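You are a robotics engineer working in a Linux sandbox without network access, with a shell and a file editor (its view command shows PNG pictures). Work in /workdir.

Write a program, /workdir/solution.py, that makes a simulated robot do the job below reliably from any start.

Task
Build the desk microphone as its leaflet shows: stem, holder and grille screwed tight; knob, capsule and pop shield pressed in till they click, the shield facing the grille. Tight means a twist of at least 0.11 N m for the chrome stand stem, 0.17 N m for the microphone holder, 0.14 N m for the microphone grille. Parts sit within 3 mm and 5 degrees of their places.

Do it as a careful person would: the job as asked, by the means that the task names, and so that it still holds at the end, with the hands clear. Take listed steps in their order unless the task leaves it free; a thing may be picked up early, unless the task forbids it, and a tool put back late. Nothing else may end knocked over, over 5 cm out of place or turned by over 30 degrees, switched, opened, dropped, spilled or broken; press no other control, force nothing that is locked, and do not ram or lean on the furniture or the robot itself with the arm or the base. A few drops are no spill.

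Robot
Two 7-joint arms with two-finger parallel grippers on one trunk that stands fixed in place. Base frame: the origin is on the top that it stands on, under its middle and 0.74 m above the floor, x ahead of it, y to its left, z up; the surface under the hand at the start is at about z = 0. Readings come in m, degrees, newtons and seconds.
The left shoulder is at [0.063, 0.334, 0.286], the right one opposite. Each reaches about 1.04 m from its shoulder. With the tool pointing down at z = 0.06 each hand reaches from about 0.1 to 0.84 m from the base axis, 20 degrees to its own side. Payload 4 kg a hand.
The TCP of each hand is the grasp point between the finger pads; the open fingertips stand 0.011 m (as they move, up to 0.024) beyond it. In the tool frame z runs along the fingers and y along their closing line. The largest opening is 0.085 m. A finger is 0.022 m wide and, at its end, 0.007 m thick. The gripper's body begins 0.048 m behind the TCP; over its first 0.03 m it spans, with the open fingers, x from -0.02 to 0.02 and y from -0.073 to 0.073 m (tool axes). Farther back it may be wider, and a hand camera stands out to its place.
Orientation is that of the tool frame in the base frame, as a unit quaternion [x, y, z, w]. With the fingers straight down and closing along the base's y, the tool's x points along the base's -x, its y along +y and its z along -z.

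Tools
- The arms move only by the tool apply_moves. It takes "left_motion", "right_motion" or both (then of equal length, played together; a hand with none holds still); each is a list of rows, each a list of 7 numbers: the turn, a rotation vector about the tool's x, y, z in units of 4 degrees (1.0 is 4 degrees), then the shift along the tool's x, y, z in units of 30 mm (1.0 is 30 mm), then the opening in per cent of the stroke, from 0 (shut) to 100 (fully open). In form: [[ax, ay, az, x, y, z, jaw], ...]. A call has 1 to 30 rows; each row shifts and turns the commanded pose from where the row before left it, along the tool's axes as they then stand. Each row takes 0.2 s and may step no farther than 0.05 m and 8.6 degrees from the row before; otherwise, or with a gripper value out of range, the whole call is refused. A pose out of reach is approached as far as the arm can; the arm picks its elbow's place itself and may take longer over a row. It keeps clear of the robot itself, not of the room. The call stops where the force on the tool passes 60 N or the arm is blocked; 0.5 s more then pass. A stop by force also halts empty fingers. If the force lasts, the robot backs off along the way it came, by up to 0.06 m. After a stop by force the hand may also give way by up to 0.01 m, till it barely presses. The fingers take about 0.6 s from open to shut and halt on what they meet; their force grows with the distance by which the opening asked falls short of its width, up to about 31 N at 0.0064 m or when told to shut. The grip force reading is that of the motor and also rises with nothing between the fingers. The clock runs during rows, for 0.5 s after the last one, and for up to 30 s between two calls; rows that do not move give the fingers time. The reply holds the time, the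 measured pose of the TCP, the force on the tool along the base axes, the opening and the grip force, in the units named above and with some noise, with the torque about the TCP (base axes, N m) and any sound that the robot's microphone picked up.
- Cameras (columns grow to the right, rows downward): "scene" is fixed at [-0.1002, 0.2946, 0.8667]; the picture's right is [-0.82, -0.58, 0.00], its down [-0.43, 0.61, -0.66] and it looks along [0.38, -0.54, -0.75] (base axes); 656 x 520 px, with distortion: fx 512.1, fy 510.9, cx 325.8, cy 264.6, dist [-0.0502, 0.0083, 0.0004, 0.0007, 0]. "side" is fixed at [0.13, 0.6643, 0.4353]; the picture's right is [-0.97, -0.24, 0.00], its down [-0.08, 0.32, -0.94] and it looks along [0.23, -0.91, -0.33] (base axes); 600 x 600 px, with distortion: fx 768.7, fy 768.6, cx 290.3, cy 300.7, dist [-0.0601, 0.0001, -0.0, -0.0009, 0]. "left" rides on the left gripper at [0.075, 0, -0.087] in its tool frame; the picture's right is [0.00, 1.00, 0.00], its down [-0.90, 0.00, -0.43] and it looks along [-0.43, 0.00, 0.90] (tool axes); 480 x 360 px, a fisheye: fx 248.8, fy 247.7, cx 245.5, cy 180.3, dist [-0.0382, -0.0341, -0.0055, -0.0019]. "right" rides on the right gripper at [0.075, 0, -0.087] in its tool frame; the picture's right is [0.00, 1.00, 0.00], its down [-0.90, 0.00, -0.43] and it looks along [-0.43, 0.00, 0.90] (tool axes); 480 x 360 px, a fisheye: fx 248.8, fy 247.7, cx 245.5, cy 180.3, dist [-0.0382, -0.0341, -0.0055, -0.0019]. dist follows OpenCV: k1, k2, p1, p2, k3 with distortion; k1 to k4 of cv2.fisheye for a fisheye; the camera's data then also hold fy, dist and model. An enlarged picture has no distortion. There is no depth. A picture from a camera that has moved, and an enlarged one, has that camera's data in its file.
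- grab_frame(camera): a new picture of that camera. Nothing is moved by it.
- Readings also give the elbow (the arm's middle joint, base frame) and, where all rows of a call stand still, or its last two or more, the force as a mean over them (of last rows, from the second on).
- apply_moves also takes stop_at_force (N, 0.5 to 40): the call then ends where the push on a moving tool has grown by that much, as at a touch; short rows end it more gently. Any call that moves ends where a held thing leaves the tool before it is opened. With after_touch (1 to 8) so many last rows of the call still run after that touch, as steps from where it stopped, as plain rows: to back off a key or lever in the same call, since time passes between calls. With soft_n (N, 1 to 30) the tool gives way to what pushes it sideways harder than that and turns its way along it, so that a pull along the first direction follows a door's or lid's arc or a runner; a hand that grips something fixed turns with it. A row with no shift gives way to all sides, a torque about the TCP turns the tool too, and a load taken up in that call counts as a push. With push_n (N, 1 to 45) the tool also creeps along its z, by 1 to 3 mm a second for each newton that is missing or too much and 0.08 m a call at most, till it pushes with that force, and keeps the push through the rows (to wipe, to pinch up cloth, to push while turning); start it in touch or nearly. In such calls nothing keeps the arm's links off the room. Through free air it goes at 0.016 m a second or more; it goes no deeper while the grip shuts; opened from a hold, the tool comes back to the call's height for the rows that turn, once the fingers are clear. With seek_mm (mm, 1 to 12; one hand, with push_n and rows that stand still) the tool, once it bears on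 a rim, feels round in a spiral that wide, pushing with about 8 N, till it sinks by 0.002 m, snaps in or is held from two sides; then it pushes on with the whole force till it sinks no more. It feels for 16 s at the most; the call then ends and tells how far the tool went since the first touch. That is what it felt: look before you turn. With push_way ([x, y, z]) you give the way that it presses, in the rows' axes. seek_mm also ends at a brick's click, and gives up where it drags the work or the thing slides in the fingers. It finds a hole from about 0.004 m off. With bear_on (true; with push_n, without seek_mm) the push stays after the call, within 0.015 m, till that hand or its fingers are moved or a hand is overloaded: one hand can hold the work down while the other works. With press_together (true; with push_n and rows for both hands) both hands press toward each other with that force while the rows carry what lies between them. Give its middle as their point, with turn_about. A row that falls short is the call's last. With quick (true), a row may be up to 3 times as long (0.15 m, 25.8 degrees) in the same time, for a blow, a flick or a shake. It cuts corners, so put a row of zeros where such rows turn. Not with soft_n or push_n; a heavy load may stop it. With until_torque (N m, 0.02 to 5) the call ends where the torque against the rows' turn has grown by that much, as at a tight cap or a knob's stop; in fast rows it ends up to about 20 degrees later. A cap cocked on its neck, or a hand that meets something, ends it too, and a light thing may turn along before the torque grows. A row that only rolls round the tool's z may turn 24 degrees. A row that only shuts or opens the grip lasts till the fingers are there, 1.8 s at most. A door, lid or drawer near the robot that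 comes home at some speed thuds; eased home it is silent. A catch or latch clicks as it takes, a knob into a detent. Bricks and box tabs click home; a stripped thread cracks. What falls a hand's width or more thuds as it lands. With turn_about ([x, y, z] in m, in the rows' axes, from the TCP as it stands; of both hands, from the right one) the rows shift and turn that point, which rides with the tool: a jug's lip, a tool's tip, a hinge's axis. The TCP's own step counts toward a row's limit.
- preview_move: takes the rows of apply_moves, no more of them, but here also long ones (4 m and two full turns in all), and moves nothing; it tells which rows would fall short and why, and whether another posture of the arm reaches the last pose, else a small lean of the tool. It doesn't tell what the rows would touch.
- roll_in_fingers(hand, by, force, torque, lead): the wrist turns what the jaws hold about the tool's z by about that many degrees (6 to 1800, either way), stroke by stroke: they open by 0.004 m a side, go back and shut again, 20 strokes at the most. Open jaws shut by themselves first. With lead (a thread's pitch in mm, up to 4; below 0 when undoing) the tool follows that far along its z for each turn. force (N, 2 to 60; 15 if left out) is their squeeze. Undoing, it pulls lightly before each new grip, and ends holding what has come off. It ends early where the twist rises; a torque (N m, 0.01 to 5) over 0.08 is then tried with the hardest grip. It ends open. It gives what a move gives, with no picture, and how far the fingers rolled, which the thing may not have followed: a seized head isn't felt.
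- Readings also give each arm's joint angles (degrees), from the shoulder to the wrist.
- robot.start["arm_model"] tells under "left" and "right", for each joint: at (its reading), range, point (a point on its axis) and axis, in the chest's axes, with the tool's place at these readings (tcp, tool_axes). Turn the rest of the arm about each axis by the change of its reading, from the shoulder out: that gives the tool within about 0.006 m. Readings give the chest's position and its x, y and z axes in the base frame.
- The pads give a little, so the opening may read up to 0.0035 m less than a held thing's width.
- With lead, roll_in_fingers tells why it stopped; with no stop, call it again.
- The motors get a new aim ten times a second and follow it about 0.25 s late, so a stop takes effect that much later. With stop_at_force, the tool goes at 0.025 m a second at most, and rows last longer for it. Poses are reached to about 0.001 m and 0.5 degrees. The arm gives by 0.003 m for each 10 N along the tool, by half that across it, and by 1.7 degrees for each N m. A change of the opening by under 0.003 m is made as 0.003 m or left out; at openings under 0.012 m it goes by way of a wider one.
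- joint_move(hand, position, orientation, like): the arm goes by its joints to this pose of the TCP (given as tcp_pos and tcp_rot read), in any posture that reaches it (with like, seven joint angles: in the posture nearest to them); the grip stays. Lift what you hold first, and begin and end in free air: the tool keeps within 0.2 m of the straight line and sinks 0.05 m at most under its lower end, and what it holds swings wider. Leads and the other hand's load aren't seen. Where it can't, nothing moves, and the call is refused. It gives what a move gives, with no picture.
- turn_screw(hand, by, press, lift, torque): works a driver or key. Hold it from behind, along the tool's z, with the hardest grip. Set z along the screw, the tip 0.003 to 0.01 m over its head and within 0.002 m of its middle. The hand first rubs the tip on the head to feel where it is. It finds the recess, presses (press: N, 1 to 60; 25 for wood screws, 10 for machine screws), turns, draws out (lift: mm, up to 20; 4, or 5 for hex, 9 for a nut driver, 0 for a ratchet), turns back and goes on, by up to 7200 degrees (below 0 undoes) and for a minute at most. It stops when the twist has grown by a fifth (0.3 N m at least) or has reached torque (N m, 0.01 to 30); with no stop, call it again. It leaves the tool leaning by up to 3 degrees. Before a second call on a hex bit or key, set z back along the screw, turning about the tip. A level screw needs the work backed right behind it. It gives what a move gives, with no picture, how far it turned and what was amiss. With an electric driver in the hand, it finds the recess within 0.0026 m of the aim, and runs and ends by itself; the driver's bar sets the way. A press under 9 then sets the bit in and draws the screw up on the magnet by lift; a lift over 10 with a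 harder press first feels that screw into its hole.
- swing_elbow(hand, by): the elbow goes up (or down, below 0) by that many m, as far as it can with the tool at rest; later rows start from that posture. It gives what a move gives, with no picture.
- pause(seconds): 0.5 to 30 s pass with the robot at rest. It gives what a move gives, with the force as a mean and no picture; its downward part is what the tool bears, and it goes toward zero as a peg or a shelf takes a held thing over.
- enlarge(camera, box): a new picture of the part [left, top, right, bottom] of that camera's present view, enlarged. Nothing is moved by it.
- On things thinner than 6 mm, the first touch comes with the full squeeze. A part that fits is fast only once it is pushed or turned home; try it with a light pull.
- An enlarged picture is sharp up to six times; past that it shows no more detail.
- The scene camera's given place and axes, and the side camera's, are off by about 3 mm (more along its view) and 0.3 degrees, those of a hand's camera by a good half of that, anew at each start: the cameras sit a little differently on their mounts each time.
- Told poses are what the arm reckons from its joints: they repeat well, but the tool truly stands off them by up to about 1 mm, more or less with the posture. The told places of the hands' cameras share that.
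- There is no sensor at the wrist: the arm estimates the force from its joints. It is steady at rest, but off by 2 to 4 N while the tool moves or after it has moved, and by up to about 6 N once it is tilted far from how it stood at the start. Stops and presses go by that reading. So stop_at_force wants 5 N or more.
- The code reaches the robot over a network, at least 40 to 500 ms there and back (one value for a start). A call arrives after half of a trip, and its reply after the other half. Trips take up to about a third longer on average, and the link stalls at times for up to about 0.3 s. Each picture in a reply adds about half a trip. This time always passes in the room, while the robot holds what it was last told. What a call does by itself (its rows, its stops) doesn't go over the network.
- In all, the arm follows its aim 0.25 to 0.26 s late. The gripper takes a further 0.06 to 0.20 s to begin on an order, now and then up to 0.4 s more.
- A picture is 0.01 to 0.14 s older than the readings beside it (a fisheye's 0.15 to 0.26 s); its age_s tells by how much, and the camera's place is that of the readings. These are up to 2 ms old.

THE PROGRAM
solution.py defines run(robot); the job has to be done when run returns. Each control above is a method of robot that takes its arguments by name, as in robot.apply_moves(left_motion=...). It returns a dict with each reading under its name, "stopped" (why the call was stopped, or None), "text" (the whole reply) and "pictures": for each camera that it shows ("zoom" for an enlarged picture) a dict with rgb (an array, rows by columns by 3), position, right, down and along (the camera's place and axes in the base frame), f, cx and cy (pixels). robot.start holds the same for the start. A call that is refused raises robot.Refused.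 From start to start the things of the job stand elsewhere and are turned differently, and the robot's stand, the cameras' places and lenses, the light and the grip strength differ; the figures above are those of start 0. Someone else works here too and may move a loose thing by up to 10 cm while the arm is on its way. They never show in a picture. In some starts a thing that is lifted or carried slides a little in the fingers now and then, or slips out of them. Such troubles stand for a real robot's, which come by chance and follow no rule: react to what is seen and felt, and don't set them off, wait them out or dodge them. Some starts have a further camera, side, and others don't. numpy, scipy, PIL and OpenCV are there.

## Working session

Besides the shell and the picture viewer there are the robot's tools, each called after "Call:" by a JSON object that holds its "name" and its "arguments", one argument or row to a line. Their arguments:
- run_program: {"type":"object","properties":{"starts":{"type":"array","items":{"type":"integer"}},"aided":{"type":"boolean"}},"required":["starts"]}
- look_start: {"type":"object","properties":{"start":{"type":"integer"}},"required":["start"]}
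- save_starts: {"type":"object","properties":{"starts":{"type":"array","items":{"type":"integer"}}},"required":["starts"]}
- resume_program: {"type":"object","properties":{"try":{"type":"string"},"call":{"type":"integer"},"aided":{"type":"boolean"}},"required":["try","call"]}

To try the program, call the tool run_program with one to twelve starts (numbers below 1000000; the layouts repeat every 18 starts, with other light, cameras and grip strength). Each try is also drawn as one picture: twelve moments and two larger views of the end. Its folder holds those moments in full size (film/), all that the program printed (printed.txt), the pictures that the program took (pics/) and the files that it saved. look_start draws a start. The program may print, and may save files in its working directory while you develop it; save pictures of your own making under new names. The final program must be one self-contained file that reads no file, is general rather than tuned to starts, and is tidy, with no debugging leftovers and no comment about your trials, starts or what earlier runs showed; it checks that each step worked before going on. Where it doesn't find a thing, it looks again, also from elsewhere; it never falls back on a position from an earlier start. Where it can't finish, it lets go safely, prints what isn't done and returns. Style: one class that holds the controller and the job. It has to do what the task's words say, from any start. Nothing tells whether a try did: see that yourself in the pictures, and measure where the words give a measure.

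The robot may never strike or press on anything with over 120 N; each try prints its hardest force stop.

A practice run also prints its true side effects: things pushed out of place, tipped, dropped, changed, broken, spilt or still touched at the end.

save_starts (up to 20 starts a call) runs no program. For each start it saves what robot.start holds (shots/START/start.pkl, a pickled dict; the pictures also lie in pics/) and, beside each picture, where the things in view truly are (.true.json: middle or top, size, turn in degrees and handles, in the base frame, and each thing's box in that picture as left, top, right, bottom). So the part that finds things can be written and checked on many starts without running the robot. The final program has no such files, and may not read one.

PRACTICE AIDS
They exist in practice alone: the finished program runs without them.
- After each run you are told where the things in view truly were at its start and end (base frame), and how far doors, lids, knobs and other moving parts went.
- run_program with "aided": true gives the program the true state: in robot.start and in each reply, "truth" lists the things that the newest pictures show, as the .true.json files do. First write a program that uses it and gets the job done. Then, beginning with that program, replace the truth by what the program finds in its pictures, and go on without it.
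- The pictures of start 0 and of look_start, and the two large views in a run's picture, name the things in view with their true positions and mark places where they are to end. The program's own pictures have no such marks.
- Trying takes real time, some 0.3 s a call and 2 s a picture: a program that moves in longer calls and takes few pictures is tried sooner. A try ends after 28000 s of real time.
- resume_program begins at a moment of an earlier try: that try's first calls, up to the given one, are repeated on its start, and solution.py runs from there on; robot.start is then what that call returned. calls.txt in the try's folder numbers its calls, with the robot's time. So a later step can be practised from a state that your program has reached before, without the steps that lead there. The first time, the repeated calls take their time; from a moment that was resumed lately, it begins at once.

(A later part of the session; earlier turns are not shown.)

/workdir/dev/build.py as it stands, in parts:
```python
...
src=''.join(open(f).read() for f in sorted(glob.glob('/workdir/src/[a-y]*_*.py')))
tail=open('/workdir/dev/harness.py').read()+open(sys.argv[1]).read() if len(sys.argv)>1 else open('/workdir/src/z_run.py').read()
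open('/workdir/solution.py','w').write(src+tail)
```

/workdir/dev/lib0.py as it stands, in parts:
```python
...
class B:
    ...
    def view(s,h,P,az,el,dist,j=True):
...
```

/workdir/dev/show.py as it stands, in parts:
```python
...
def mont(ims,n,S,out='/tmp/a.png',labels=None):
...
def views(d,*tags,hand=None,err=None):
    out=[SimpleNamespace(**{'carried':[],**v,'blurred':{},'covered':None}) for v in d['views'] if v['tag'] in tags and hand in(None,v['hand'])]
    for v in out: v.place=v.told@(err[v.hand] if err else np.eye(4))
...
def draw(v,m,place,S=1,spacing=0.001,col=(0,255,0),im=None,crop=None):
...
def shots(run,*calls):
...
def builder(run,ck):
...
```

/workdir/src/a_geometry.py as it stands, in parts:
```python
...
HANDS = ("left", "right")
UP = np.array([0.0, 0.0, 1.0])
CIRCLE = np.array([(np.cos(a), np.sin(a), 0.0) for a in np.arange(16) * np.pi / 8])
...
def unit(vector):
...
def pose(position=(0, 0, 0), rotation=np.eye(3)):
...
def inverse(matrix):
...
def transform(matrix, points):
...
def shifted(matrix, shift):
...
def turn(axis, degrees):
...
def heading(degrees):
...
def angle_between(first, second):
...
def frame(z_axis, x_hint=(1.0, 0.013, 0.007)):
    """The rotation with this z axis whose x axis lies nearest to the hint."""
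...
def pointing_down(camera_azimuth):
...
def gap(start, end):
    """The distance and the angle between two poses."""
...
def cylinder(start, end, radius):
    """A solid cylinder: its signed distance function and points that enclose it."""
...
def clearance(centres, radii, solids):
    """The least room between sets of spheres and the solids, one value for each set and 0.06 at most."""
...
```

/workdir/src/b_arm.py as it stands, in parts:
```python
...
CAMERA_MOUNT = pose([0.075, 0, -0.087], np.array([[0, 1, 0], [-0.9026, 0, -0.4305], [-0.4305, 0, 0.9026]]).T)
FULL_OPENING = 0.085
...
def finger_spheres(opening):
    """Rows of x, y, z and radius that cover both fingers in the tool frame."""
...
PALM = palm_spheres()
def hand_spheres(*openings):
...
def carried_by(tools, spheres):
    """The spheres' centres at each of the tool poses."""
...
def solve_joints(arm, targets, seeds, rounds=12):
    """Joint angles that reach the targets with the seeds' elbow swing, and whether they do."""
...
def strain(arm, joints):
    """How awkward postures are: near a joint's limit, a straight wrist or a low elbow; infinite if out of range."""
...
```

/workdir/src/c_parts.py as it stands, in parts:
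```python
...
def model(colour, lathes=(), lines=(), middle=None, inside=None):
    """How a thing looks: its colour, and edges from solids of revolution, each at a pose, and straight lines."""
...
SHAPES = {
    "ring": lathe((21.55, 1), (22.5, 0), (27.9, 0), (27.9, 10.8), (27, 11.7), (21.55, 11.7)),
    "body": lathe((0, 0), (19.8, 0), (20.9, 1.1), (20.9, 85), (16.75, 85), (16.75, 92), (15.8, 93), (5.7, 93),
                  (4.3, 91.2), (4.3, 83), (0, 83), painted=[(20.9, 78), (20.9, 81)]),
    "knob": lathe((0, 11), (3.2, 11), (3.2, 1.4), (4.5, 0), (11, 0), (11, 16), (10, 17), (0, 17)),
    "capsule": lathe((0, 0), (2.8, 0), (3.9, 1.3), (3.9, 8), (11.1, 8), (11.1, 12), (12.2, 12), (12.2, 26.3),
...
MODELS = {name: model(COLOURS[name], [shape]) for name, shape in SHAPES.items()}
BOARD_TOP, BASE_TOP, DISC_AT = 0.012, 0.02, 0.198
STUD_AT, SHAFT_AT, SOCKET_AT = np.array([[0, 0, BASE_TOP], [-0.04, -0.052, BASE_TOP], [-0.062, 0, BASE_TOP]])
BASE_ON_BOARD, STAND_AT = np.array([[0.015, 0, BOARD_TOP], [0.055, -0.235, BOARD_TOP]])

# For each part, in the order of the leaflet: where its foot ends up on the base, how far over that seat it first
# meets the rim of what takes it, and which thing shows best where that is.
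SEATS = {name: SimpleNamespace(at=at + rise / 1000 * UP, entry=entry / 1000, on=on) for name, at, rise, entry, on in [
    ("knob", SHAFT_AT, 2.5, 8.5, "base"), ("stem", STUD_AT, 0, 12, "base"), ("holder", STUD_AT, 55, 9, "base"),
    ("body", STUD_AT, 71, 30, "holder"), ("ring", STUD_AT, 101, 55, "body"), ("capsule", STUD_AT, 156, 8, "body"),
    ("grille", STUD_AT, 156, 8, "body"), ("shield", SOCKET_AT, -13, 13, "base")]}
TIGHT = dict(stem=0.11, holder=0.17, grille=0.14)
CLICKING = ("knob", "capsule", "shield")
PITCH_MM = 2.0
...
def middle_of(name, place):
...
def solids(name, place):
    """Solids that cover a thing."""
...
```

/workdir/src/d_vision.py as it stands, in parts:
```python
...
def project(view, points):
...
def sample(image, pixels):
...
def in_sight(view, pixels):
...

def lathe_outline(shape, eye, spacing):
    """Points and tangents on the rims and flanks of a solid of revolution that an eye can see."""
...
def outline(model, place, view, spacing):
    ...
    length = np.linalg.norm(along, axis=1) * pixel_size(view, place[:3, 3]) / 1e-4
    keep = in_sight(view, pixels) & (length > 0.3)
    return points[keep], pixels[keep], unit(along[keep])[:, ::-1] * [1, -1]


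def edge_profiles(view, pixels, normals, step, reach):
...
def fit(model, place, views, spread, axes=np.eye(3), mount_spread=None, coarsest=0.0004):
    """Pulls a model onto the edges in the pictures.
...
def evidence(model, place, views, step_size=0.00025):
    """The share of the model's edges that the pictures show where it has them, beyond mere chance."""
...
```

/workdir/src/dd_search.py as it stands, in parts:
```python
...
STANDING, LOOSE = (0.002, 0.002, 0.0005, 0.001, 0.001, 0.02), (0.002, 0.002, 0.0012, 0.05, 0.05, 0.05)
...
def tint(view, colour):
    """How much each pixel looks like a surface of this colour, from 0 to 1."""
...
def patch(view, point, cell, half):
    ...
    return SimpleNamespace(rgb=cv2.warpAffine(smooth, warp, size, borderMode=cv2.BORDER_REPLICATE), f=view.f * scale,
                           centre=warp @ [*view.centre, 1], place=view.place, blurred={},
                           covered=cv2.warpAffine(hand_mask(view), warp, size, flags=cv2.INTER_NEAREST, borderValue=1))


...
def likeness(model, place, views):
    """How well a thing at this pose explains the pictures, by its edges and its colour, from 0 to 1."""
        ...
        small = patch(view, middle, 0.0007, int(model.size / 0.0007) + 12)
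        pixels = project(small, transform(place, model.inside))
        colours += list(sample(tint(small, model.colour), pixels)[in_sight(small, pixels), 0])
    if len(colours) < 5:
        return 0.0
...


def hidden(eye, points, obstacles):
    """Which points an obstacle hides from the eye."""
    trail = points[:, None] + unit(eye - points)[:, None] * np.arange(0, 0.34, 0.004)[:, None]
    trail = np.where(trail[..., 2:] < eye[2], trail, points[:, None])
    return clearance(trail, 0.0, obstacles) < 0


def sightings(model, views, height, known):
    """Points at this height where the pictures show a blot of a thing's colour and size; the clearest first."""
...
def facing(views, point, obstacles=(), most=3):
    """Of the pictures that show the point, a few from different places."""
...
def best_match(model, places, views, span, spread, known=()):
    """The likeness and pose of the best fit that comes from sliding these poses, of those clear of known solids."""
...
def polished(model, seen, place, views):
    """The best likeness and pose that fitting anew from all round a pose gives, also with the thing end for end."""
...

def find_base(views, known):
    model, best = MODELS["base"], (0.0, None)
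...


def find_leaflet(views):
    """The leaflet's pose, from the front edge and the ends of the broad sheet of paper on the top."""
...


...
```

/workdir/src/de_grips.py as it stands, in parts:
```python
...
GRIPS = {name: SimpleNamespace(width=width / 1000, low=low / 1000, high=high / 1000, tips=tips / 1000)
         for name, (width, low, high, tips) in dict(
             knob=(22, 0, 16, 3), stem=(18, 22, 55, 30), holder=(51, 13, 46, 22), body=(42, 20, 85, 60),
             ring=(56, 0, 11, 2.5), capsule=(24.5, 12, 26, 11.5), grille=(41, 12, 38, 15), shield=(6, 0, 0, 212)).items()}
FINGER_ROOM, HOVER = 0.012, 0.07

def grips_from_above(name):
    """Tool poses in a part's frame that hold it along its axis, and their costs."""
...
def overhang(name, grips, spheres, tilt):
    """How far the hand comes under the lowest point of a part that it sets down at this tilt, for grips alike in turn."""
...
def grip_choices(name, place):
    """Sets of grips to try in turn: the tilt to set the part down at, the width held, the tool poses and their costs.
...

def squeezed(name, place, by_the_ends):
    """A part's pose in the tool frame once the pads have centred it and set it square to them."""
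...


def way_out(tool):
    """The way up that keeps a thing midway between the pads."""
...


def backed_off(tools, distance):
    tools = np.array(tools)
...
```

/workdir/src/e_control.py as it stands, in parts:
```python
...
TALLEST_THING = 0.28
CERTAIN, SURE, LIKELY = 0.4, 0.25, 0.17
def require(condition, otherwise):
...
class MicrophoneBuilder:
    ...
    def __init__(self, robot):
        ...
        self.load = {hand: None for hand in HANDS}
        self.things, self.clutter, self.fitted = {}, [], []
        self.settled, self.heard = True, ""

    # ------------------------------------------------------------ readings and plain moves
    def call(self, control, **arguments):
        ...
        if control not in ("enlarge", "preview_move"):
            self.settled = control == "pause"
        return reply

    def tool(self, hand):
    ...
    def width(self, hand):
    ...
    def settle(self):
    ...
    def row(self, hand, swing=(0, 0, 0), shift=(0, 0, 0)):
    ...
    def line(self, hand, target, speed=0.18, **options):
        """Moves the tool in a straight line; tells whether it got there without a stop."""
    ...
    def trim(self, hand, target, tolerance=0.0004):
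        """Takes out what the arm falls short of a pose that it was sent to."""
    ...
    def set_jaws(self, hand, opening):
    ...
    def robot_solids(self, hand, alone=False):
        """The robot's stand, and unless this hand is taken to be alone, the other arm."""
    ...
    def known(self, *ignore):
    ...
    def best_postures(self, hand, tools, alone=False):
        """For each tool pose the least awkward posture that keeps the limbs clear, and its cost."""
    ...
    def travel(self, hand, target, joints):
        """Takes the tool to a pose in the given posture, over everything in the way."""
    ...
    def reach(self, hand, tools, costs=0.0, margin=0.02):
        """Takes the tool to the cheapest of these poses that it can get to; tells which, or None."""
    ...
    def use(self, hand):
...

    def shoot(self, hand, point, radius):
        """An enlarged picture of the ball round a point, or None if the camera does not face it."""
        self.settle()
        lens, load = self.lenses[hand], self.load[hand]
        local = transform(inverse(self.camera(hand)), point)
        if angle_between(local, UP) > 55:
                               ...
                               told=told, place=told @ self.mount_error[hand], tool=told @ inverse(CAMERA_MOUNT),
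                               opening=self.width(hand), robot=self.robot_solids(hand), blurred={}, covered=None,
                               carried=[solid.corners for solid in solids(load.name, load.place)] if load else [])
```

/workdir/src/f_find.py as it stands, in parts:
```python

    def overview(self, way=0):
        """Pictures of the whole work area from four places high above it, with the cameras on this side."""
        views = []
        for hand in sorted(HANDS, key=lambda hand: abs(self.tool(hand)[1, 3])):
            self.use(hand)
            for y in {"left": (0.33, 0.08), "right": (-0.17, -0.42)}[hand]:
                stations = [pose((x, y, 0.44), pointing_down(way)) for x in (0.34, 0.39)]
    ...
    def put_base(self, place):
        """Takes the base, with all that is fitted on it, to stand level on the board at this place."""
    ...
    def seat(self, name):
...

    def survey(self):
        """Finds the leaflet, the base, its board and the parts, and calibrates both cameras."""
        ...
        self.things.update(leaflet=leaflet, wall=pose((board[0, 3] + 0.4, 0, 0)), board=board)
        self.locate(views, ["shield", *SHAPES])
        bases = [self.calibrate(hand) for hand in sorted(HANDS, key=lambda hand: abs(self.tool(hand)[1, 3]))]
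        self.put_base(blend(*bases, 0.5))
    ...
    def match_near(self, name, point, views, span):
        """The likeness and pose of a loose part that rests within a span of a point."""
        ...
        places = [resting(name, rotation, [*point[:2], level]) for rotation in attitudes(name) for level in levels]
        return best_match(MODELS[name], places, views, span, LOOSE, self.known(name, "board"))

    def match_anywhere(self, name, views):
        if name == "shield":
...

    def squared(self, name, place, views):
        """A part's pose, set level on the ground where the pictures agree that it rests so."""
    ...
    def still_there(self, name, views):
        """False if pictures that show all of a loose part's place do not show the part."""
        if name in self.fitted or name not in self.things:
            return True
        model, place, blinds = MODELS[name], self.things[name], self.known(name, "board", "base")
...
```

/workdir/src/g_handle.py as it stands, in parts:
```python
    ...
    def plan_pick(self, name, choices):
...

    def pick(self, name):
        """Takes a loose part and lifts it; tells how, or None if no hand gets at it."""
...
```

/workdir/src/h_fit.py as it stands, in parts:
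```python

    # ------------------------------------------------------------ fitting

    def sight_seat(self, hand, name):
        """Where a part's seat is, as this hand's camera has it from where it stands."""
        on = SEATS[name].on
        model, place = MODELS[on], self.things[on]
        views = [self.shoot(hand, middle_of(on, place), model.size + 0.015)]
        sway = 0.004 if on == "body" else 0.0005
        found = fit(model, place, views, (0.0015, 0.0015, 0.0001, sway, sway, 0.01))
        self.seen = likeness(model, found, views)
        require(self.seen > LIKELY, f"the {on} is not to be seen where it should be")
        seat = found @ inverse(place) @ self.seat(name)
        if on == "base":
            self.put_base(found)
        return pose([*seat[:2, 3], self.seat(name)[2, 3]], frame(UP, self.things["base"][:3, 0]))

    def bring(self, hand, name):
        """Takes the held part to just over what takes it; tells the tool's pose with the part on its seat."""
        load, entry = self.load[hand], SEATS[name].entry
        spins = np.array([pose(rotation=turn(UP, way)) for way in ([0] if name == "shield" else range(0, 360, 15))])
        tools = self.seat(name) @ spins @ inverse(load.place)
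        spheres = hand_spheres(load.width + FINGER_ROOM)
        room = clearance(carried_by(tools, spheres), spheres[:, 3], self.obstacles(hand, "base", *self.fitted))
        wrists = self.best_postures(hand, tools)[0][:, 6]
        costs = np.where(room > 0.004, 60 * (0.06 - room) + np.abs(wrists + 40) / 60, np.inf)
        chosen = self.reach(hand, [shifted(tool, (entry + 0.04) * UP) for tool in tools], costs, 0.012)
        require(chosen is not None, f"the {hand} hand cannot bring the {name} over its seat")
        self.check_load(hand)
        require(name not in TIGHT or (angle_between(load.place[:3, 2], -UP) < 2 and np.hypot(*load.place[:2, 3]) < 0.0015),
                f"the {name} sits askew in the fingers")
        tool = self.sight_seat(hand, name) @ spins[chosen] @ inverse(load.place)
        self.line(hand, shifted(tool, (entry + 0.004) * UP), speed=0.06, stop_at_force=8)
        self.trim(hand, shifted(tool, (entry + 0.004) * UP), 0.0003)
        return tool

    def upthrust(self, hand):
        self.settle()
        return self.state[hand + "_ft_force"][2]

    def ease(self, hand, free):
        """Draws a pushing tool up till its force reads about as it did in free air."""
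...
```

View /tmp/a.png

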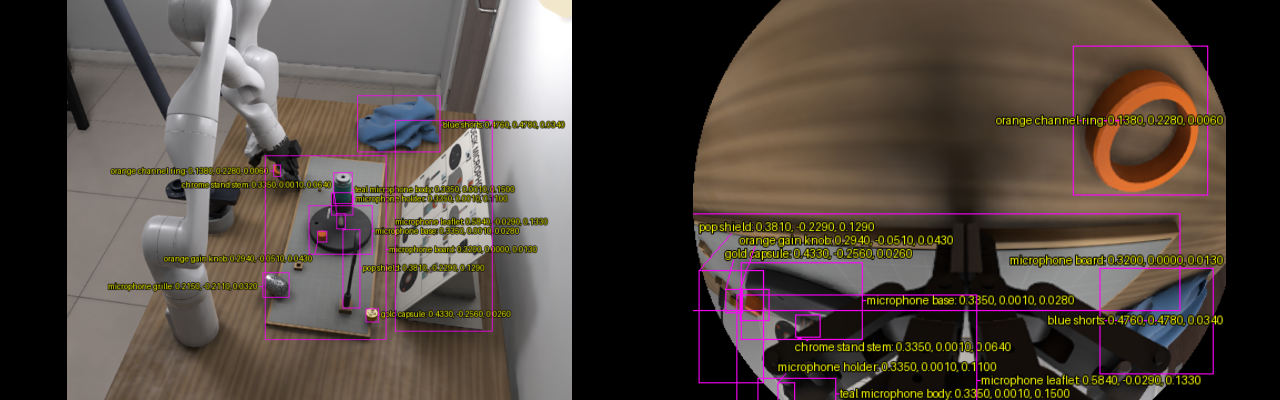

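```bash
cd /workdir; cp -r src /tmp/src_016; python3 - <<'E'
import re
def sub(f,a,b,n=1):
    s=open(f).read(); assert s.count(a)>=1,(f,a); open(f,'w').write(s.replace(a,b) if n==0 else s.replace(a,b,n))
# --- vision: blinds
sub('src/d_vision.py','''def lathe_outline(''','''def hidden(eye, points, obstacles):
    """Which points an obstacle hides from the eye."""
    steps = np.minimum(np.arange(0, 0.34, 0.004), np.linalg.norm(eye - points, axis=1)[:, None])
    return clearance(points[:, None] + unit(eye - points)[:, None] * steps[..., None], 0.0, obstacles) < 0


def lathe_outline(''')
sub('src/d_vision.py','''    keep = in_sight(view, pixels) & (length > 0.3)
''','''    keep = in_sight(view, pixels) & (length > 0.3)
    if view.blinds:
        keep &= ~hidden(view.place[:3, 3], points, view.blinds)
''')
s=open('src/dd_search.py').read()
s=re.sub(r'def hidden\(eye.*?\n\n\n','',s,flags=re.S,count=1)
open('src/dd_search.py','w').write(s)
sub('src/dd_search.py','place=view.place, blurred={},','place=view.place, blurred={}, blinds=(),')
sub('src/dd_search.py','''        pixels = project(small, transform(place, model.inside))
        colours += list(sample(tint(small, model.colour), pixels)[in_sight(small, pixels), 0])
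''','''        inside = transform(place, model.inside)
        pixels = project(small, inside)
        shown = in_sight(small, pixels) & ~hidden(view.place[:3, 3], inside, view.blinds)
        colours += list(sample(tint(small, model.colour), pixels)[shown, 0])
''')
sub('src/e_control.py','def shoot(self, hand, point, radius):','def shoot(self, hand, point, radius, blinds=()):')
sub('src/e_control.py','''"""An enlarged picture of the ball round a point, or None if the camera does not face it."""''','''"""An enlarged picture of the ball round a point, or None if the camera does not face it.

        The blinds are solids behind which no edges are looked for.
        """''')
sub('src/e_control.py','robot=self.robot_solids(hand), blurred={}, covered=None,','robot=self.robot_solids(hand), blinds=blinds, blurred={}, covered=None,')
sub('dev/harness.py','''    def shoot(self, hand, point, radius):
        v = super().shoot(hand, point, radius)''','''    def shoot(self, hand, point, radius, blinds=()):
        v = super().shoot(hand, point, radius, blinds)''')
sub('dev/show.py',"'blurred':{},'covered':None","'blurred':{},'blinds':(),'covered':None",0)
E
cat > /tmp/u7.py <<'E'
import sys,time; sys.path.insert(0,'/workdir/dev')
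from show import *
ims=[]
for run,ck,call,name in [('016_start6','knobover',83,'knob'),('016_start6','stemover',252,'stem'),('016_start6','holderover',303,'holder'),('016_start6','bodyover',427,'body'),('016_start6','ringover',472,'ring'),('016_start6','capsuleover',525,'capsule'),('016_start6','grilleover',634,'grille'),
    ('016_start17','knobover',91,'knob'),('016_start17','stemover',0,'stem'),('016_start17','holderover',236,'holder'),('016_start8','stemover',246,'stem'),('016_start8','holderover',281,'holder'),('016_start8','bodyover',322,'body')]:
    b=builder(run,ck)
    if not call: call=int([l for l in open(f'/workdir/runs/{run}/log.txt') if 'seat '+name in l][0][1:].split()[0])
    v=shots(run,call)[0]; on=SEATS[name].on; m=MODELS[on]; P=b.things[on]; sway=0.004 if on=='body' else 0.0005
    f0=fit(m,P,[v],(0.0015,0.0015,0.0001,sway,sway,0.01)); s0=likeness(m,f0,[v])
    v.blinds=[s for n in b.fitted if n!=on for s in solids(n,b.things[n])]
    t=time.time(); f1=fit(m,P,[v],(0.0015,0.0015,0.0001,sway,sway,0.01)); s1=likeness(m,f1,[v])
    f2=fit(m,P,[v],(0.0015,0.0015,0.001,sway,sway,0.01)); s2=likeness(m,f2,[v])
    f3=fit(m,P,[v],(0.0015,0.0015,0.001,0.004,0.004,0.01)); s3=likeness(m,f3,[v])
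    S=lambda f:((f@inverse(P)@b.seat(name))-b.seat(name))[:3,3]*1000
    print(run[4:],name,'%.2f'%s0,S(f0).round(1),'%.2f'%s1,S(f1).round(1),'%.2f'%s2,S(f2).round(1),'%.2f'%s3,S(f3).round(1),np.degrees(f3[:2,2]).round(2),'%.1fs'%(time.time()-t))
    if run=='016_start6' and name!='stem': ims.append(draw(v,m,f2,spacing=0.002))
mont(ims,3,400)
E
python3 /tmp/u7.py
```

```text
start6 knob 0.68 [-0.1  0.1 -0. ] 0.68 [-0.1  0.1 -0. ] 0.68 [-0.1  0.1 -0.1] 0.68 [-0.1  0.1 -0. ] [0.01 0.03] 0.1s
start6 stem 0.62 [ 0.   0.  -0.1] 0.75 [ 0.  -0.  -0.1] 0.78 [-0.   0.  -0.3] 0.78 [-0.   0.  -0.3] [-0.01 -0.02] 0.1s
start6 holder 0.56 [-0. -0.  0.] 0.74 [-0.  0.  0.] 0.73 [-0.  -0.   0.2] 0.73 [ 0.  -0.   0.2] [ 0.01 -0.01] 0.1s
start6 body 0.72 [0.1 0.3 0. ] 0.72 [0.1 0.3 0. ] 0.71 [0.1 0.3 0.3] 0.71 [0.1 0.3 0.3] [ 0.09 -0.  ] 0.2s
start6 ring 0.56 [1.2 0.3 0. ] 0.64 [1.2 0.3 0. ] 0.64 [1.3 0.3 0.5] 0.64 [1.3 0.3 0.5] [-0.15 -0.01] 0.1s
start6 capsule 0.42 [0.8 0.1 0. ] 0.42 [0.9 0.1 0. ] 0.42 [ 1.1 -0.   0.6] 0.42 [ 1.1 -0.   0.6] [-0.03 -0.05] 0.2s
start6 grille 0.30 [0.4 0.1 0. ] 0.29 [0.4 0.1 0. ] 0.29 [0.6 0.2 0.5] 0.29 [0.6 0.2 0.5] [-0.12 -0.01] 0.2s
start17 knob 0.71 [-0.1  0.1  0. ] 0.71 [-0.1  0.1  0. ] 0.70 [-0.2 -0.   0.4] 0.70 [-0.2 -0.   0.4] [ 0.01 -0.  ] 0.1s
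start17 stem 0.59 [-0.  0.  0.] 0.76 [-0.  0.  0.] 0.75 [-0.   0.   0.1] 0.75 [ 0.  -0.   0.1] [ 0.03 -0.1 ] 0.1s
start17 holder 0.54 [0. 0. 0.] 0.73 [ 0.  0. -0.] 0.73 [ 0.  0. -0.] 0.72 [ 0.  -0.1 -0. ] [ 0.02 -0.05] 0.1s
start8 stem 0.76 [-0. -0.  0.] 0.76 [-0. -0.  0.] 0.76 [-0.  -0.   0.1] 0.76 [-0.  -0.   0.1] [ 0.01 -0.04] 0.1s
start8 holder 0.56 [ 0.  0. -0.] 0.75 [ 0. -0. -0.] 0.75 [ 0.   0.  -0.1] 0.75 [ 0.  -0.  -0.1] [-0.   -0.02] 0.1s
start8 body 0.71 [0.1 0.  0. ] 0.71 [0.1 0.  0. ] 0.71 [0.3 0.  0.7] 0.71 [0.3 0.1 0.7] [ 0.04 -0.07] 0.2s
```

View /tmp/a.png

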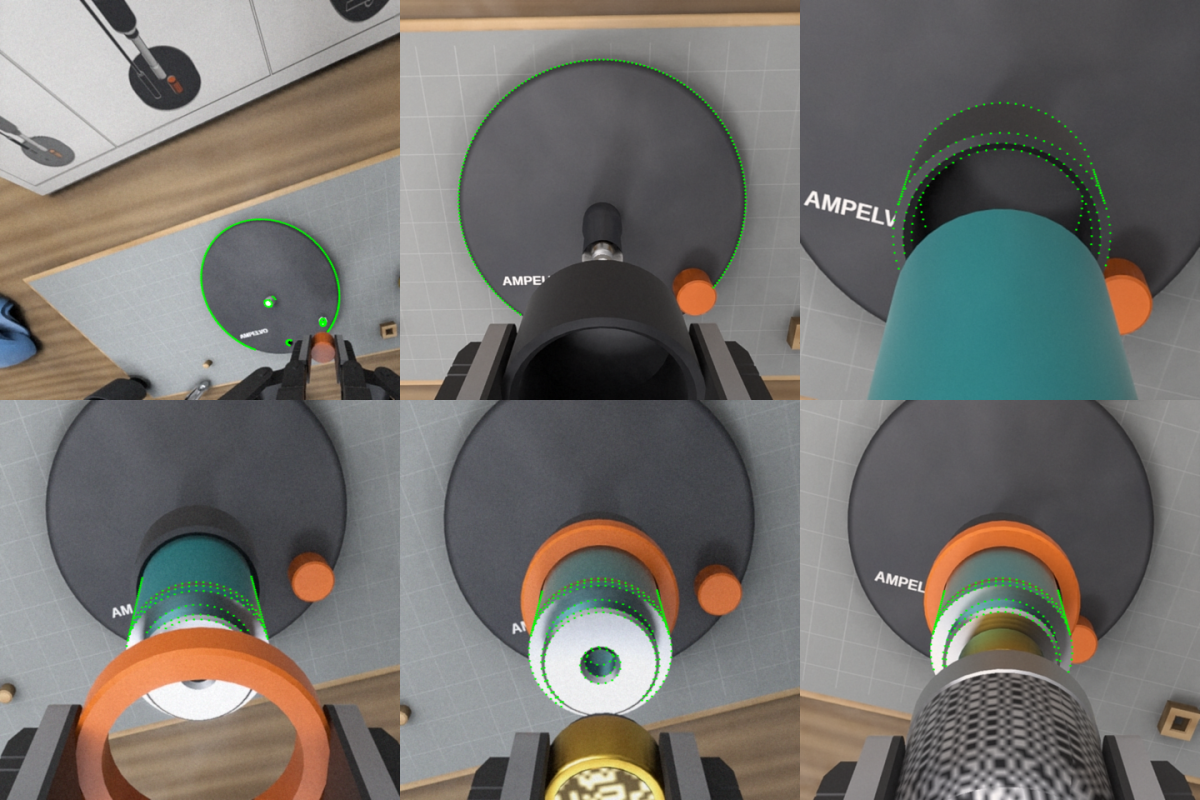

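```bash
cd /workdir; python3 - <<'E'
import re
def sub(f,a,b,n=1):
    s=open(f).read(); assert s.count(a)>=1,(f,a); open(f,'w').write(s.replace(a,b) if n==0 else s.replace(a,b,n))
def cut(f,start,end,new):
    s=open(f).read(); i=s.index(start); j=s.index(end,i) if end else len(s); open(f,'w').write(s[:i]+new+s[j:])

cut('src/c_parts.py','# For each part, in the order of the leaflet','TIGHT = ','''# For each part, in the order of the leaflet: where its foot ends up on the base, how far over that seat it first meets
# the rim of what takes it, how far over it its thread or catch then bears it, and what shows best where the seat is.
SEATS = {name: SimpleNamespace(at=at + rise / 1000 * UP, entry=entry / 1000, catch=catch / 1000, on=on)
         for name, at, rise, entry, catch, on in [
             ("knob", SHAFT_AT, 2.5, 8.5, 2, "base"), ("stem", STUD_AT, 0, 12, 5, "base"),
             ("holder", STUD_AT, 55, 9, 4.5, "base"), ("body", STUD_AT, 71, 30, 0.5, "holder"),
             ("ring", STUD_AT, 101, 55, 0.5, "body"), ("capsule", STUD_AT, 156, 8, 2, "body"),
             ("grille", STUD_AT, 156, 8, 4.5, "body"), ("shield", SOCKET_AT, -13, 13, 2.5, "base")]}
''')
cut('src/de_grips.py','def squeezed','def way_out','''def grips_on_the_waist(body):
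    """Tool poses that hold the standing body from the side, between the ring and the grille, and their costs."""
    tools, costs = [], []
    for way, slant, camera in product(range(0, 360, 10), (0, 8, 16), (UP, -UP)):
        pointing = unit(heading(way) - np.tan(np.radians(slant)) * UP)
        tools.append(pose(transform(body, 0.063 * UP) - 0.008 * pointing, frame(pointing, camera)))
        costs.append(slant / 16)
    return np.array(tools), np.array(costs)


def squeezed(name, place, by_the_ends):
    """A part's pose in the tool frame once the pads have centred it and set it square to them."""
    middle, axis = middle_of(name, place) * [1, 0, 1], place[:3, 2] * ([0, 1, 0] if by_the_ends else [1, 0, 1])
    rotation = frame(axis, (1, 0, 0) if by_the_ends else (0, 1, 0))
    return pose(middle - rotation @ MODELS[name].middle, rotation)


''')
sub('src/de_grips.py','''def backed_off(''','''def drawn_back(tools, distance):
    return tools @ pose(-distance * UP)


def backed_off(''')
cut('src/dd_search.py','def find_base','def find_leaflet','''def find_base(views, known, with_knob=False):
    model, best = MODELS["base"], (0.0, None)
    marks = [(SHAPES["knob"], pose(SEATS["knob"].at)) if with_knob else model.lathes[2], model.lathes[3]]
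    for point in sightings(model, views, BOARD_TOP + BASE_TOP, known)[:4]:
        shown = facing(views, point)
        seen, place = best_match(model, [pose([*point[:2], BOARD_TOP])], shown, 0.05, STANDING) if shown else best
        if seen > best[0]:
            turned = [place @ pose(rotation=turn(UP, way)) for way in range(0, 360, 3)]
            details = SimpleNamespace(**{**vars(model), "lathes": marks})
            place = max(turned, key=lambda option: evidence(details, option, shown, 0.0008))
            best = seen, fit(model, place, shown, STANDING)
    return best


''')
sub('src/e_control.py','''        self.things, self.clutter, self.fitted = {}, [], []
''','''        self.way_back = {hand: None for hand in HANDS}
        self.things, self.clutter, self.decoys, self.fastened, self.fitted = {}, [], [], [], []
''')
sub('src/e_control.py','''            self.settled = control == "pause"
        return reply''','''            self.settled = control == "pause"
        require("left the tool" not in (reply["stopped"] or ""), "a part slipped out of the fingers")
        return reply''')

cut('src/f_find.py','    def match_anywhere','    def squared','''    def doubts(self, name, place):
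        """How often a closer look has not shown a part at this place."""
        return sum(other == name and np.linalg.norm(point - middle_of(name, place)) < 0.03 for other, point in self.decoys)

    def match_anywhere(self, name, views):
        """The likeness and pose of the most credible sighting of a loose part."""
        best, blinds = (0.0, 0.0, None), self.known(name, "board", "wall", "base") + self.robot_solids("left", alone=True)
        for masks in (self.known(name, "board", "wall"), self.known(name, "board", "wall", "base")):
            points = sightings(MODELS[name], views, 0.006 + 0.7 * SHAPES[name].radius, masks)
            for point, shown in [(point, shown) for point in points[:20] if (shown := facing(views, point, blinds))][:7]:
                seen, place = self.match_near(name, point, shown, 0.012 + 0.5 * MODELS[name].size)
                if seen > LIKELY:
                    astray = (np.abs(transform(inverse(self.things["board"]), point))[:2] > (0.26, 0.44)).any()
                    best = max(best, (seen * 0.7 ** (astray + (len(shown) < 2) + 2 * self.doubts(name, place)), seen, place), key=score)
                if best[0] > CERTAIN:
                    break
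            if best[0] > SURE:
                break
        return best[1:]

    def locate(self, views):
        """Finds the loose parts in pictures of the whole work area."""
        loose = [name for name in SHAPES if name not in self.fitted]
        for name in loose:
            self.things.pop(name, None)
        for name in loose:
            seen, place = self.match_anywhere(name, views)
            if seen > LIKELY:
                self.things[name] = place

    def look_round(self, wanted=None):
        """Finds the base and all loose parts anew, and looks from other sides until the wanted one is among them."""
        for _ in range(4):
            views = self.overview(next(self.sides))
            seen, base = find_base(views, solids("leaflet", self.things["leaflet"]), "knob" in self.fitted)
            if seen > SURE and gap(base, self.things["base"])[0] > 0.004:
                self.put_base(base)
            self.locate(views)
            if wanted is None or wanted in self.things:
                return
        require(False, f"the {wanted} is not to be seen")

    def vantages(self, name, views):
        """Tool poses from which a camera sees all of a part, well away from where these pictures were taken."""
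        middle, size = middle_of(name, self.things[name]), MODELS[name].size
        marks, blinds = middle + 0.6 * min(size, 0.03) * CIRCLE[::4], self.obstacles("left", name, "board", alone=True)[1:]
        tools, costs = [], []
        for height, lead, way in product((0.1, 0.14, 0.19, 0.26), (0, -0.075, 0.06), range(0, 360, 30)):
            tool = pose(middle + (height + 0.5 * size) * UP + lead * heading(way), pointing_down(way))
            eye = (tool @ CAMERA_MOUNT)[:3, 3]
            if all(angle_between(eye - middle, view.place[:3, 3] - middle) > 22 for view in views):
                tools.append(tool)
                costs.append(15 * height + 10 * abs(lead) + 2 * hidden(eye, marks, blinds).sum())
        return np.array(tools), np.array(costs)

    def close_looks(self, name):
        """Yields close and wide pictures of where a part is taken to be: from two sides, then from a third as well."""
        tools, costs = self.vantages(name, [])
        hand = min(HANDS, key=lambda hand: (self.best_postures(hand, tools[::5], alone=True)[1] + costs[::5]).min()
                   + abs(self.tool(hand)[1, 3]))
        self.use(hand)
        self.set_jaws(hand, FULL_OPENING)
        middle, close, wide = middle_of(name, self.things[name]), [], []
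        while len(close) < 3 and self.reach(hand, *self.vantages(name, close)) is not None:
            close.append(self.shoot(hand, middle, MODELS[name].size + 0.02, self.built()))
            if name not in self.fastened:
                wide.append(self.shoot(hand, middle, 0.16))
            if len(close) > 1:
                yield close, wide
        require(len(close) > 1, f"no camera can get near the {name}")

    def examine(self, name):
        """Looks at a loose part closely; tells whether it and its neighbours are still there."""
        model, place = MODELS[name], self.things[name]
        middle = middle_of(name, place)
        for views, wide in self.close_looks(name):
            place = fit(model, place, views, LOOSE, coarsest=model.size / 120)
            seen = likeness(model, place, views)
            if name in SHAPES:
                seen, place = max((seen, place), self.match_near(name, middle, views, 0.018), key=score)
                seen, place = polished(model, seen, place, views)
            if not LIKELY < seen < CERTAIN:
                break
        missing = [other for other in SHAPES if other != name and not self.still_there(other, wide)]
        if seen > SURE:
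            self.things[name] = self.squared(name, place, views) if name in SHAPES else place
        else:
            missing.append(name)
        self.decoys += [(other, middle_of(other, self.things[other])) for other in missing]
        return not missing

    def rise_over_seat(self, name):
        """How high a part stands over its seat; infinite if it is not there, or leans."""
        model, seat, elsewhere = MODELS[name], self.seat(name), self.things.pop(name, None)
        self.things[name] = seat
        for views, _ in self.close_looks(name):
            fits = [fit(model, shifted(seat, rise * UP), views, LOOSE) for rise in np.arange(0, SEATS[name].entry + 0.004, 0.004)]
            seen, place = max(((likeness(model, option, views), option) for option in fits), key=score)
            if not LIKELY < seen < SURE:
                break
        if seen < SURE:
            del self.things[name]
            self.things.update({} if elsewhere is None else {name: elsewhere})
            return np.inf
        self.things[name] = place
        offset = middle_of(name, place) - middle_of(name, seat)
        return offset[2] if np.hypot(*offset[:2]) < 0.003 + model.size / 40 and angle_between(place[:3, 2], UP) < 4 else np.inf

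''')
sub('src/f_find.py','''        if name in self.fitted or name not in self.things:
''','''        if name in self.fitted or name not in self.things or self.doubts(name, self.things[name]):
''')
sub('src/f_find.py','''        self.locate(views, ["shield", *SHAPES])
''','''        self.things["shield"] = board @ pose(STAND_AT)
        self.locate(views)
''')
sub('src/f_find.py','''        views = []
        for way in (0, 90, 270):
            views += self.overview(way)
''','''        views = []
        for _ in range(3):
            views += self.overview(next(self.sides))
''')
sub('src/f_find.py','def overview(self, way=0):','def overview(self, way):')
sub('src/f_find.py','''    def survey(self):''','''    def built(self):
        """Solids that cover the parts fitted so far."""
        return [solid for name in self.fitted for solid in solids(name, self.things[name])]

    def survey(self):''')
sub('src/f_find.py','''        return best_match(MODELS[name], places, views, span, LOOSE, self.known(name, "board"))''','''        return best_match(MODELS[name], places, views, span, LOOSE, self.known(name, "board") + self.robot_solids("left", alone=True))''')
sub('src/e_control.py','''        self.settled, self.heard = True, ""
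''','''        self.settled, self.heard, self.sides = True, "", cycle((0, 180, 90, 270))
''')

cut('src/g_handle.py','    def pick(self, name):',None,'''    def pick(self, name, choices):
        """Closes a hand on a part with one of these sets of grips; tells which hand."""
        for plan in self.plan_pick(name, choices):
            self.use(plan.hand)
            self.set_jaws(plan.hand, plan.opening)
            if self.travel(plan.hand, backed_off(self.things[name] @ plan.grip, HOVER), plan.joints):
                self.take(name, plan)
                return plan.hand
        require(False, f"no hand finds room round the {name}")

    def take(self, name, plan):
        """From over a part: looks once more, goes down and closes the pads on it."""
        hand, model, place = plan.hand, MODELS[name], self.things[name]
        views = [self.shoot(hand, middle_of(name, place), model.size + 0.012, self.built())]
        place = fit(model, place, views, (0.0015, 0.0015, 0.0002, 0.002, 0.002, 0.01), coarsest=0.0003)
        require(likeness(model, place, views) > LIKELY, f"the {name} is no longer where it was")
        tool = place @ plan.grip
        self.line(hand, backed_off(tool, HOVER))
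        self.way_back[hand] = plan.opening, backed_off(tool, HOVER)
        require(self.line(hand, tool, stop_at_force=8), f"the fingers met something on their way round the {name}")
        self.trim(hand, tool)
        held = squeezed(name, inverse(self.tool(hand)) @ place, plan.width != GRIPS[name].width)
        self.set_jaws(hand, 0)
        self.settle()
        require(-0.005 < self.width(hand) - plan.width < 0.003, f"the pads did not close on the {name}")
        self.load[hand] = SimpleNamespace(name=name, place=held, width=plan.width, tilt=plan.tilt, free=False)
        del self.things[name]

    def lift(self, hand, height=HOVER):
        self.load[hand].free, self.way_back[hand] = True, None
        self.line(hand, backed_off(self.aim[hand], height), speed=0.1)

    def holds(self, hand):
        self.settle()
        return self.width(hand) > max(self.load[hand].width - 0.006, 0.002)

    def see_load(self, hand):
        """Sees how the part sits in the fingers now, as it may slide or turn between the pads; tells if that is clear."""
        load = self.load[hand]
        model = MODELS[load.name]
        require(self.holds(hand), f"the {load.name} slipped out of the fingers")
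        view = self.shoot(hand, middle_of(load.name, self.tool(hand) @ load.place), model.size + 0.02)
        view.carried, pads, best = [], pose(0.013 * UP), (0.0, None)
        swings = (0, -8, 8) if load.name in SHAPES else (0, -2, 2, -4, 4)
        for drop, swing in product((0, 0.004, 0.008, 0.013, -0.004), swings):
            start = shifted(view.tool @ pads @ pose(rotation=turn((0, 1, 0), swing)) @ inverse(pads) @ load.place,
                            -drop * way_out(view.tool))
            place = fit(model, start, [view], (0.001, 0.0003, 0.001, 0.003, 0.03, 0.003), view.tool[:3, :3])
            best = max(best, (likeness(model, place, [view]) * (0.9 if drop or swing else 1), place), key=score)
        if best[0] > LIKELY:
            load.place = inverse(view.tool) @ best[1]
        return best[0] > LIKELY

    def withdraw(self, hand):
        """Opens the fingers and takes them back out the way that they came."""
        opening, tool = self.way_back[hand]
        self.set_jaws(hand, opening)
        self.line(hand, tool, speed=0.08)
        self.way_back[hand] = None

    def let_go(self, hand, place):
        """Leaves the held part where it is, which is at about this pose."""
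        load = self.load[hand]
        self.things[load.name], self.load[hand] = place, None
        self.way_back[hand] = min(load.width + FINGER_ROOM, FULL_OPENING), backed_off(self.aim[hand], HOVER)
        self.withdraw(hand)

    def set_down(self, hand):
        """Sets the held part down at a free spot, with its axis at the tilt that the grip was chosen for."""
        load = self.load[hand]
        name, grip, tilt = load.name, inverse(load.place), load.tilt or 0
        places = self.places_to_set(hand, name, grip, load.width, tilt, self.tool(hand)[:3, 3])[:12]
        chosen = self.reach(hand, backed_off(places @ grip, 0.04), np.arange(len(places)), 0.012) if len(places) else None
        require(chosen is not None, f"there is no free spot for the {name}")
        doubt = 0 if self.see_load(hand) else 0.015
        grip = inverse(load.place)
        under = overhang(name, grip[None], hand_spheres(load.width, load.width + FINGER_ROOM), tilt)[0]
        tool = shifted(places[chosen] @ grip, max(under + 0.001, 0) * UP)
        self.line(hand, backed_off(tool, 0.03))
        if self.line(hand, shifted(tool, 0.004 * UP), stop_at_force=8):
            self.trim(hand, shifted(tool, 0.004 * UP))
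            self.line(hand, shifted(self.aim[hand], -(0.004 + doubt) * UP), speed=0.01, stop_at_force=5)
        self.settle()
        self.let_go(hand, places[chosen])

    def fetch(self, name):
        """Gets a part into a hand, held from above; a part that lies otherwise is first stood up."""
        for _ in range(8):
            if name not in self.things or not self.examine(name):
                self.look_round(name)
                continue
            hand = self.pick(name, grip_choices(name, self.things[name]))
            self.lift(hand)
            require(self.see_load(hand), f"the {name} is not to be seen in the fingers")
            if self.load[hand].tilt is None:
                return hand
            self.set_down(hand)
        require(False, f"the {name} does not come to stand where it can be taken")
''')

open('src/h_fit.py','w').write('''
    # ------------------------------------------------------------ fitting

    def sight_seat(self, hand, name):
        """Where a part's seat is, as this hand's camera has it from where it stands."""
        on = SEATS[name].on
        model, place = MODELS[on], self.things[on]
        others = [solid for other in self.fitted if other != on for solid in solids(other, self.things[other])]
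        views = [self.shoot(hand, middle_of(on, place), model.size + 0.015, others)]
        sway = 0.004 if on == "body" else 0.0005
        found = fit(model, place, views, (0.0015, 0.0015, 0.001, sway, sway, 0.01))
        require(evidence(model, found, views) > SURE, f"the {on} is not to be seen where it should be")
        seat = found @ inverse(place) @ self.seat(name)
        if on == "base":
            self.put_base(found)
        return pose(seat[:3, 3], frame(UP, self.things["base"][:3, 0]))

    def bring(self, hand, name):
        """Takes the held part to just over what takes it; tells the tool's pose with the part on its seat."""
        load, entry = self.load[hand], SEATS[name].entry
        spins = np.array([pose(rotation=turn(UP, way)) for way in range(0, 360, 15 if name in SHAPES else 180)])
        tools = self.seat(name) @ spins @ inverse(load.place)
        spheres = hand_spheres(load.width + FINGER_ROOM)
        room = clearance(carried_by(tools, spheres), spheres[:, 3], self.obstacles(hand, "base", *self.fitted))
        wrists = self.best_postures(hand, tools)[0][:, 6]
        costs = np.where(room > 0.004, 60 * (0.06 - room) + np.abs(wrists + 40) / 60, np.inf)
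        chosen = self.reach(hand, [shifted(tool, (entry + 0.04) * UP) for tool in tools], costs, 0.012)
        require(chosen is not None, f"the {hand} hand cannot bring the {name} over its seat")
        require(self.see_load(hand), f"the {name} is not to be seen in the fingers")
        tool = self.sight_seat(hand, name) @ spins[chosen] @ inverse(load.place)
        fingers = finger_spheres(load.width)
        under = clearance(carried_by(tool[None], fingers), fingers[:, 3], self.built() + solids("base", self.things["base"])[:1])
        square = angle_between(load.place[:3, 2], -UP) < 2 and np.hypot(*load.place[:2, 3]) < 0.0015
        require(under[0] > -0.0005 and (square or name not in TIGHT), f"the {name} sits askew in the fingers")
        self.line(hand, shifted(tool, (entry + 0.004) * UP), speed=0.06, stop_at_force=8)
        self.trim(hand, shifted(tool, (entry + 0.004) * UP), 0.0003)
        return tool

    def upthrust(self, hand):
        self.settle()
        return self.state[hand + "_ft_force"][2]

    def bear_down(self, hand, force, **options):
        self.call("apply_moves", **{hand + "_motion": [self.row(hand)] * 6}, push_n=force,
                  push_way=(-self.aim[hand][2, :3]).tolist(), **options)
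        self.aim[hand] = self.tool(hand)

    def ease(self, hand, free):
        """Draws a pushing tool up till its force reads about as it did in free air."""
        for _ in range(4):
            push = self.upthrust(hand) - free
            if push > 4:
                self.call("apply_moves", **{hand + "_motion": [self.row(hand, shift=self.aim[hand][2, :3] * (push - 2) / 2400)]})
        self.aim[hand] = self.tool(hand)

    def enter(self, hand, name, tool):
        """Lowers the held part to where its thread or catch bears it, and feels for the way wherever it sticks."""
        def height():
            self.settle()
            return self.tool(hand)[2, 3] - tool[2, 3]

        free, deep = self.upthrust(hand), SEATS[name].catch + 0.0013
        self.line(hand, shifted(self.aim[hand], -(height() + 0.003) * UP), speed=0.012, stop_at_force=5)
        for force in (10, 14):
            if height() > deep:
                self.bear_down(hand, force, seek_mm=3)
                self.ease(hand, free)
        if height() > deep and "snap" not in self.heard and self.see_load(hand):
            tool = tool @ pose(self.load[hand].place[2, 3] * UP)
        return height() < deep

    def press(self, hand, name):
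        free = self.upthrust(hand)
        for force in (12, 18, 24, 30, 36):
            if "snap" not in self.heard:
                self.bear_down(hand, force)
        self.ease(hand, min(free, 0))
        require("snap" in self.heard, f"the {name} does not click in")

    def hold_body(self, hand, screwing):
        """Takes the body from the side, under the other hand, so that it cannot spin along with the grille."""
        body, spheres, arm = self.things["body"], hand_spheres(WIDE_OF_BODY, GRIPS["body"].width), self.arms[hand]
        tools, costs = grips_on_the_waist(body)
        turning = hand_spheres(GRIPS["grille"].width + FINGER_ROOM)
        swept = [cylinder(*transform(self.tool(screwing), np.outer([z - radius, z + radius], UP)), np.hypot(x, y) + radius)
                 for x, y, z, radius in turning]
        obstacles = self.obstacles(hand, "body", alone=True) + swept
        for distance in np.linspace(0, SIDE_APPROACH, 6):
            room = clearance(carried_by(drawn_back(tools, distance), spheres), spheres[:, 3], obstacles)
            costs = costs + np.where(room > 0.003, 20 * np.maximum(0.02 - room, 0), np.inf)
        tools, costs = tools[np.isfinite(costs)], costs[np.isfinite(costs)]
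        joints, reachable = self.best_postures(hand, drawn_back(tools, SIDE_APPROACH))
        for distance in np.linspace(SIDE_APPROACH, 0, 5)[1:]:
            joints, reached = solve_joints(arm, drawn_back(tools, distance), joints)
            clear = self.room(hand, joints, PALM, self.obstacles(hand))[1] > 0.015
            costs += np.where(reached & clear, strain(arm, joints) / 4, np.inf)
        self.set_jaws(hand, WIDE_OF_BODY)
        chosen = self.reach(hand, drawn_back(tools, SIDE_APPROACH), costs, 0.015)
        require(chosen is not None, f"the {hand} hand finds no way to the body")
        self.way_back[hand] = WIDE_OF_BODY, self.aim[hand]
        tool = tools[chosen]
        self.line(hand, drawn_back(tool, 0.05), speed=0.08)
        views = [self.shoot(hand, middle_of("body", body), 0.07, self.built()[1:3] + solids("ring", self.things["ring"]))]
        found = fit(MODELS["body"], body, views, (0.0003, 0.0015, 0.0003, 1e-4, 1e-4, 1e-4), frame(UP, tool[:3, 2]))
        tool = shifted(tool, (found - body)[:3, 3] * [1, 1, 0])
        self.line(hand, drawn_back(tool, 0.05))
        require(self.line(hand, tool, stop_at_force=8), "the fingers met something on their way round the body")
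        self.trim(hand, tool)
        self.set_jaws(hand, 0)
        self.settle()
        require(abs(self.width(hand) - GRIPS["body"].width) < 0.004, "the pads did not close on the body")

    def screw(self, hand, name):
        """Rolls a part down its thread till the twist is well over what the task asks."""
        helper = HANDS[hand == "left"]
        for bout in range(3):
            if name == "grille" and bout == 1:
                self.hold_body(helper, hand)
            stop = self.call("roll_in_fingers", hand=hand, by=720, lead=PITCH_MM, force=15, torque=1.45 * TIGHT[name])["stopped"]
            self.aim[hand] = self.tool(hand)
            if stop:
                break
        require("torque asked for" in (stop or ""), f"the {name} does not come tight")
        if self.way_back[helper]:
            self.withdraw(helper)

    def insert(self, name):
        """Fetches a part and lowers it into or onto what takes it; tells which hand holds it there."""
        hand = self.fetch(name)
        for _ in range(2):
            if self.enter(hand, name, self.bring(hand, name)):
                self.load[hand].free = False
                return hand
            self.lift(hand, SEATS[name].entry + 0.04 - (self.tool(hand) @ self.load[hand].place - self.seat(name))[2, 3])
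        require(False, f"the {name} does not find its way in")

    def fasten(self, hand, name):
        if name in CLICKING:
            self.press(hand, name)
        if name in TIGHT:
            self.screw(hand, name)
        self.fastened.append(name)
        self.let_go(hand, self.seat(name))

    def empty_hands(self):
        """Leaves both hands empty and drawn back, whatever they were about."""
        for hand in sorted(HANDS, key=lambda hand: bool(self.load[hand])):
            load, self.aim[hand] = self.load[hand], self.tool(hand)
            if load and not self.holds(hand):
                self.load[hand] = None
                if self.tool(hand)[2, 3] < TALLEST_THING:
                    self.way_back[hand] = self.width(hand), backed_off(self.aim[hand], HOVER)
            elif load and load.free:
                self.lift(hand, 0.04)
                self.set_down(hand)
            elif load:
                self.let_go(hand, self.tool(hand) @ load.place)
            if self.way_back[hand]:
                self.withdraw(hand)

    def fit_part(self, name):
        """Works on a part till it is fast and is seen on its seat; after any trouble it looks at everything anew."""
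        troubled = False
        for attempt in range(10):
            try:
                if troubled:
                    self.empty_hands()
                    self.look_round()
                troubled, rise = False, self.rise_over_seat(name) if attempt else np.inf
                if rise < 0.0025 and name in self.fastened:
                    self.fitted.append(name)
                    self.things[name] = self.seat(name)
                    return
                self.heard, self.fastened = "", list(self.fitted)
                if rise < SEATS[name].catch + 0.002:
                    self.fasten(self.pick(name, [(None, GRIPS[name].width, *grips_from_above(name))]), name)
                else:
                    self.fasten(self.insert(name), name)
            except (RuntimeError, self.robot.Refused) as trouble:
                print(f"Trouble with the {name}: {trouble}.")
                troubled = True
        require(False, f"the {name} could not be fitted")
''')
sub('src/de_grips.py','FINGER_ROOM, HOVER = 0.012, 0.07','FINGER_ROOM, HOVER, WIDE_OF_BODY, SIDE_APPROACH = 0.012, 0.07, 0.065, 0.13')
E
python3 -c "
import sys; sys.path.insert(0,'dev'); import show"
```

```text
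(no output)
```

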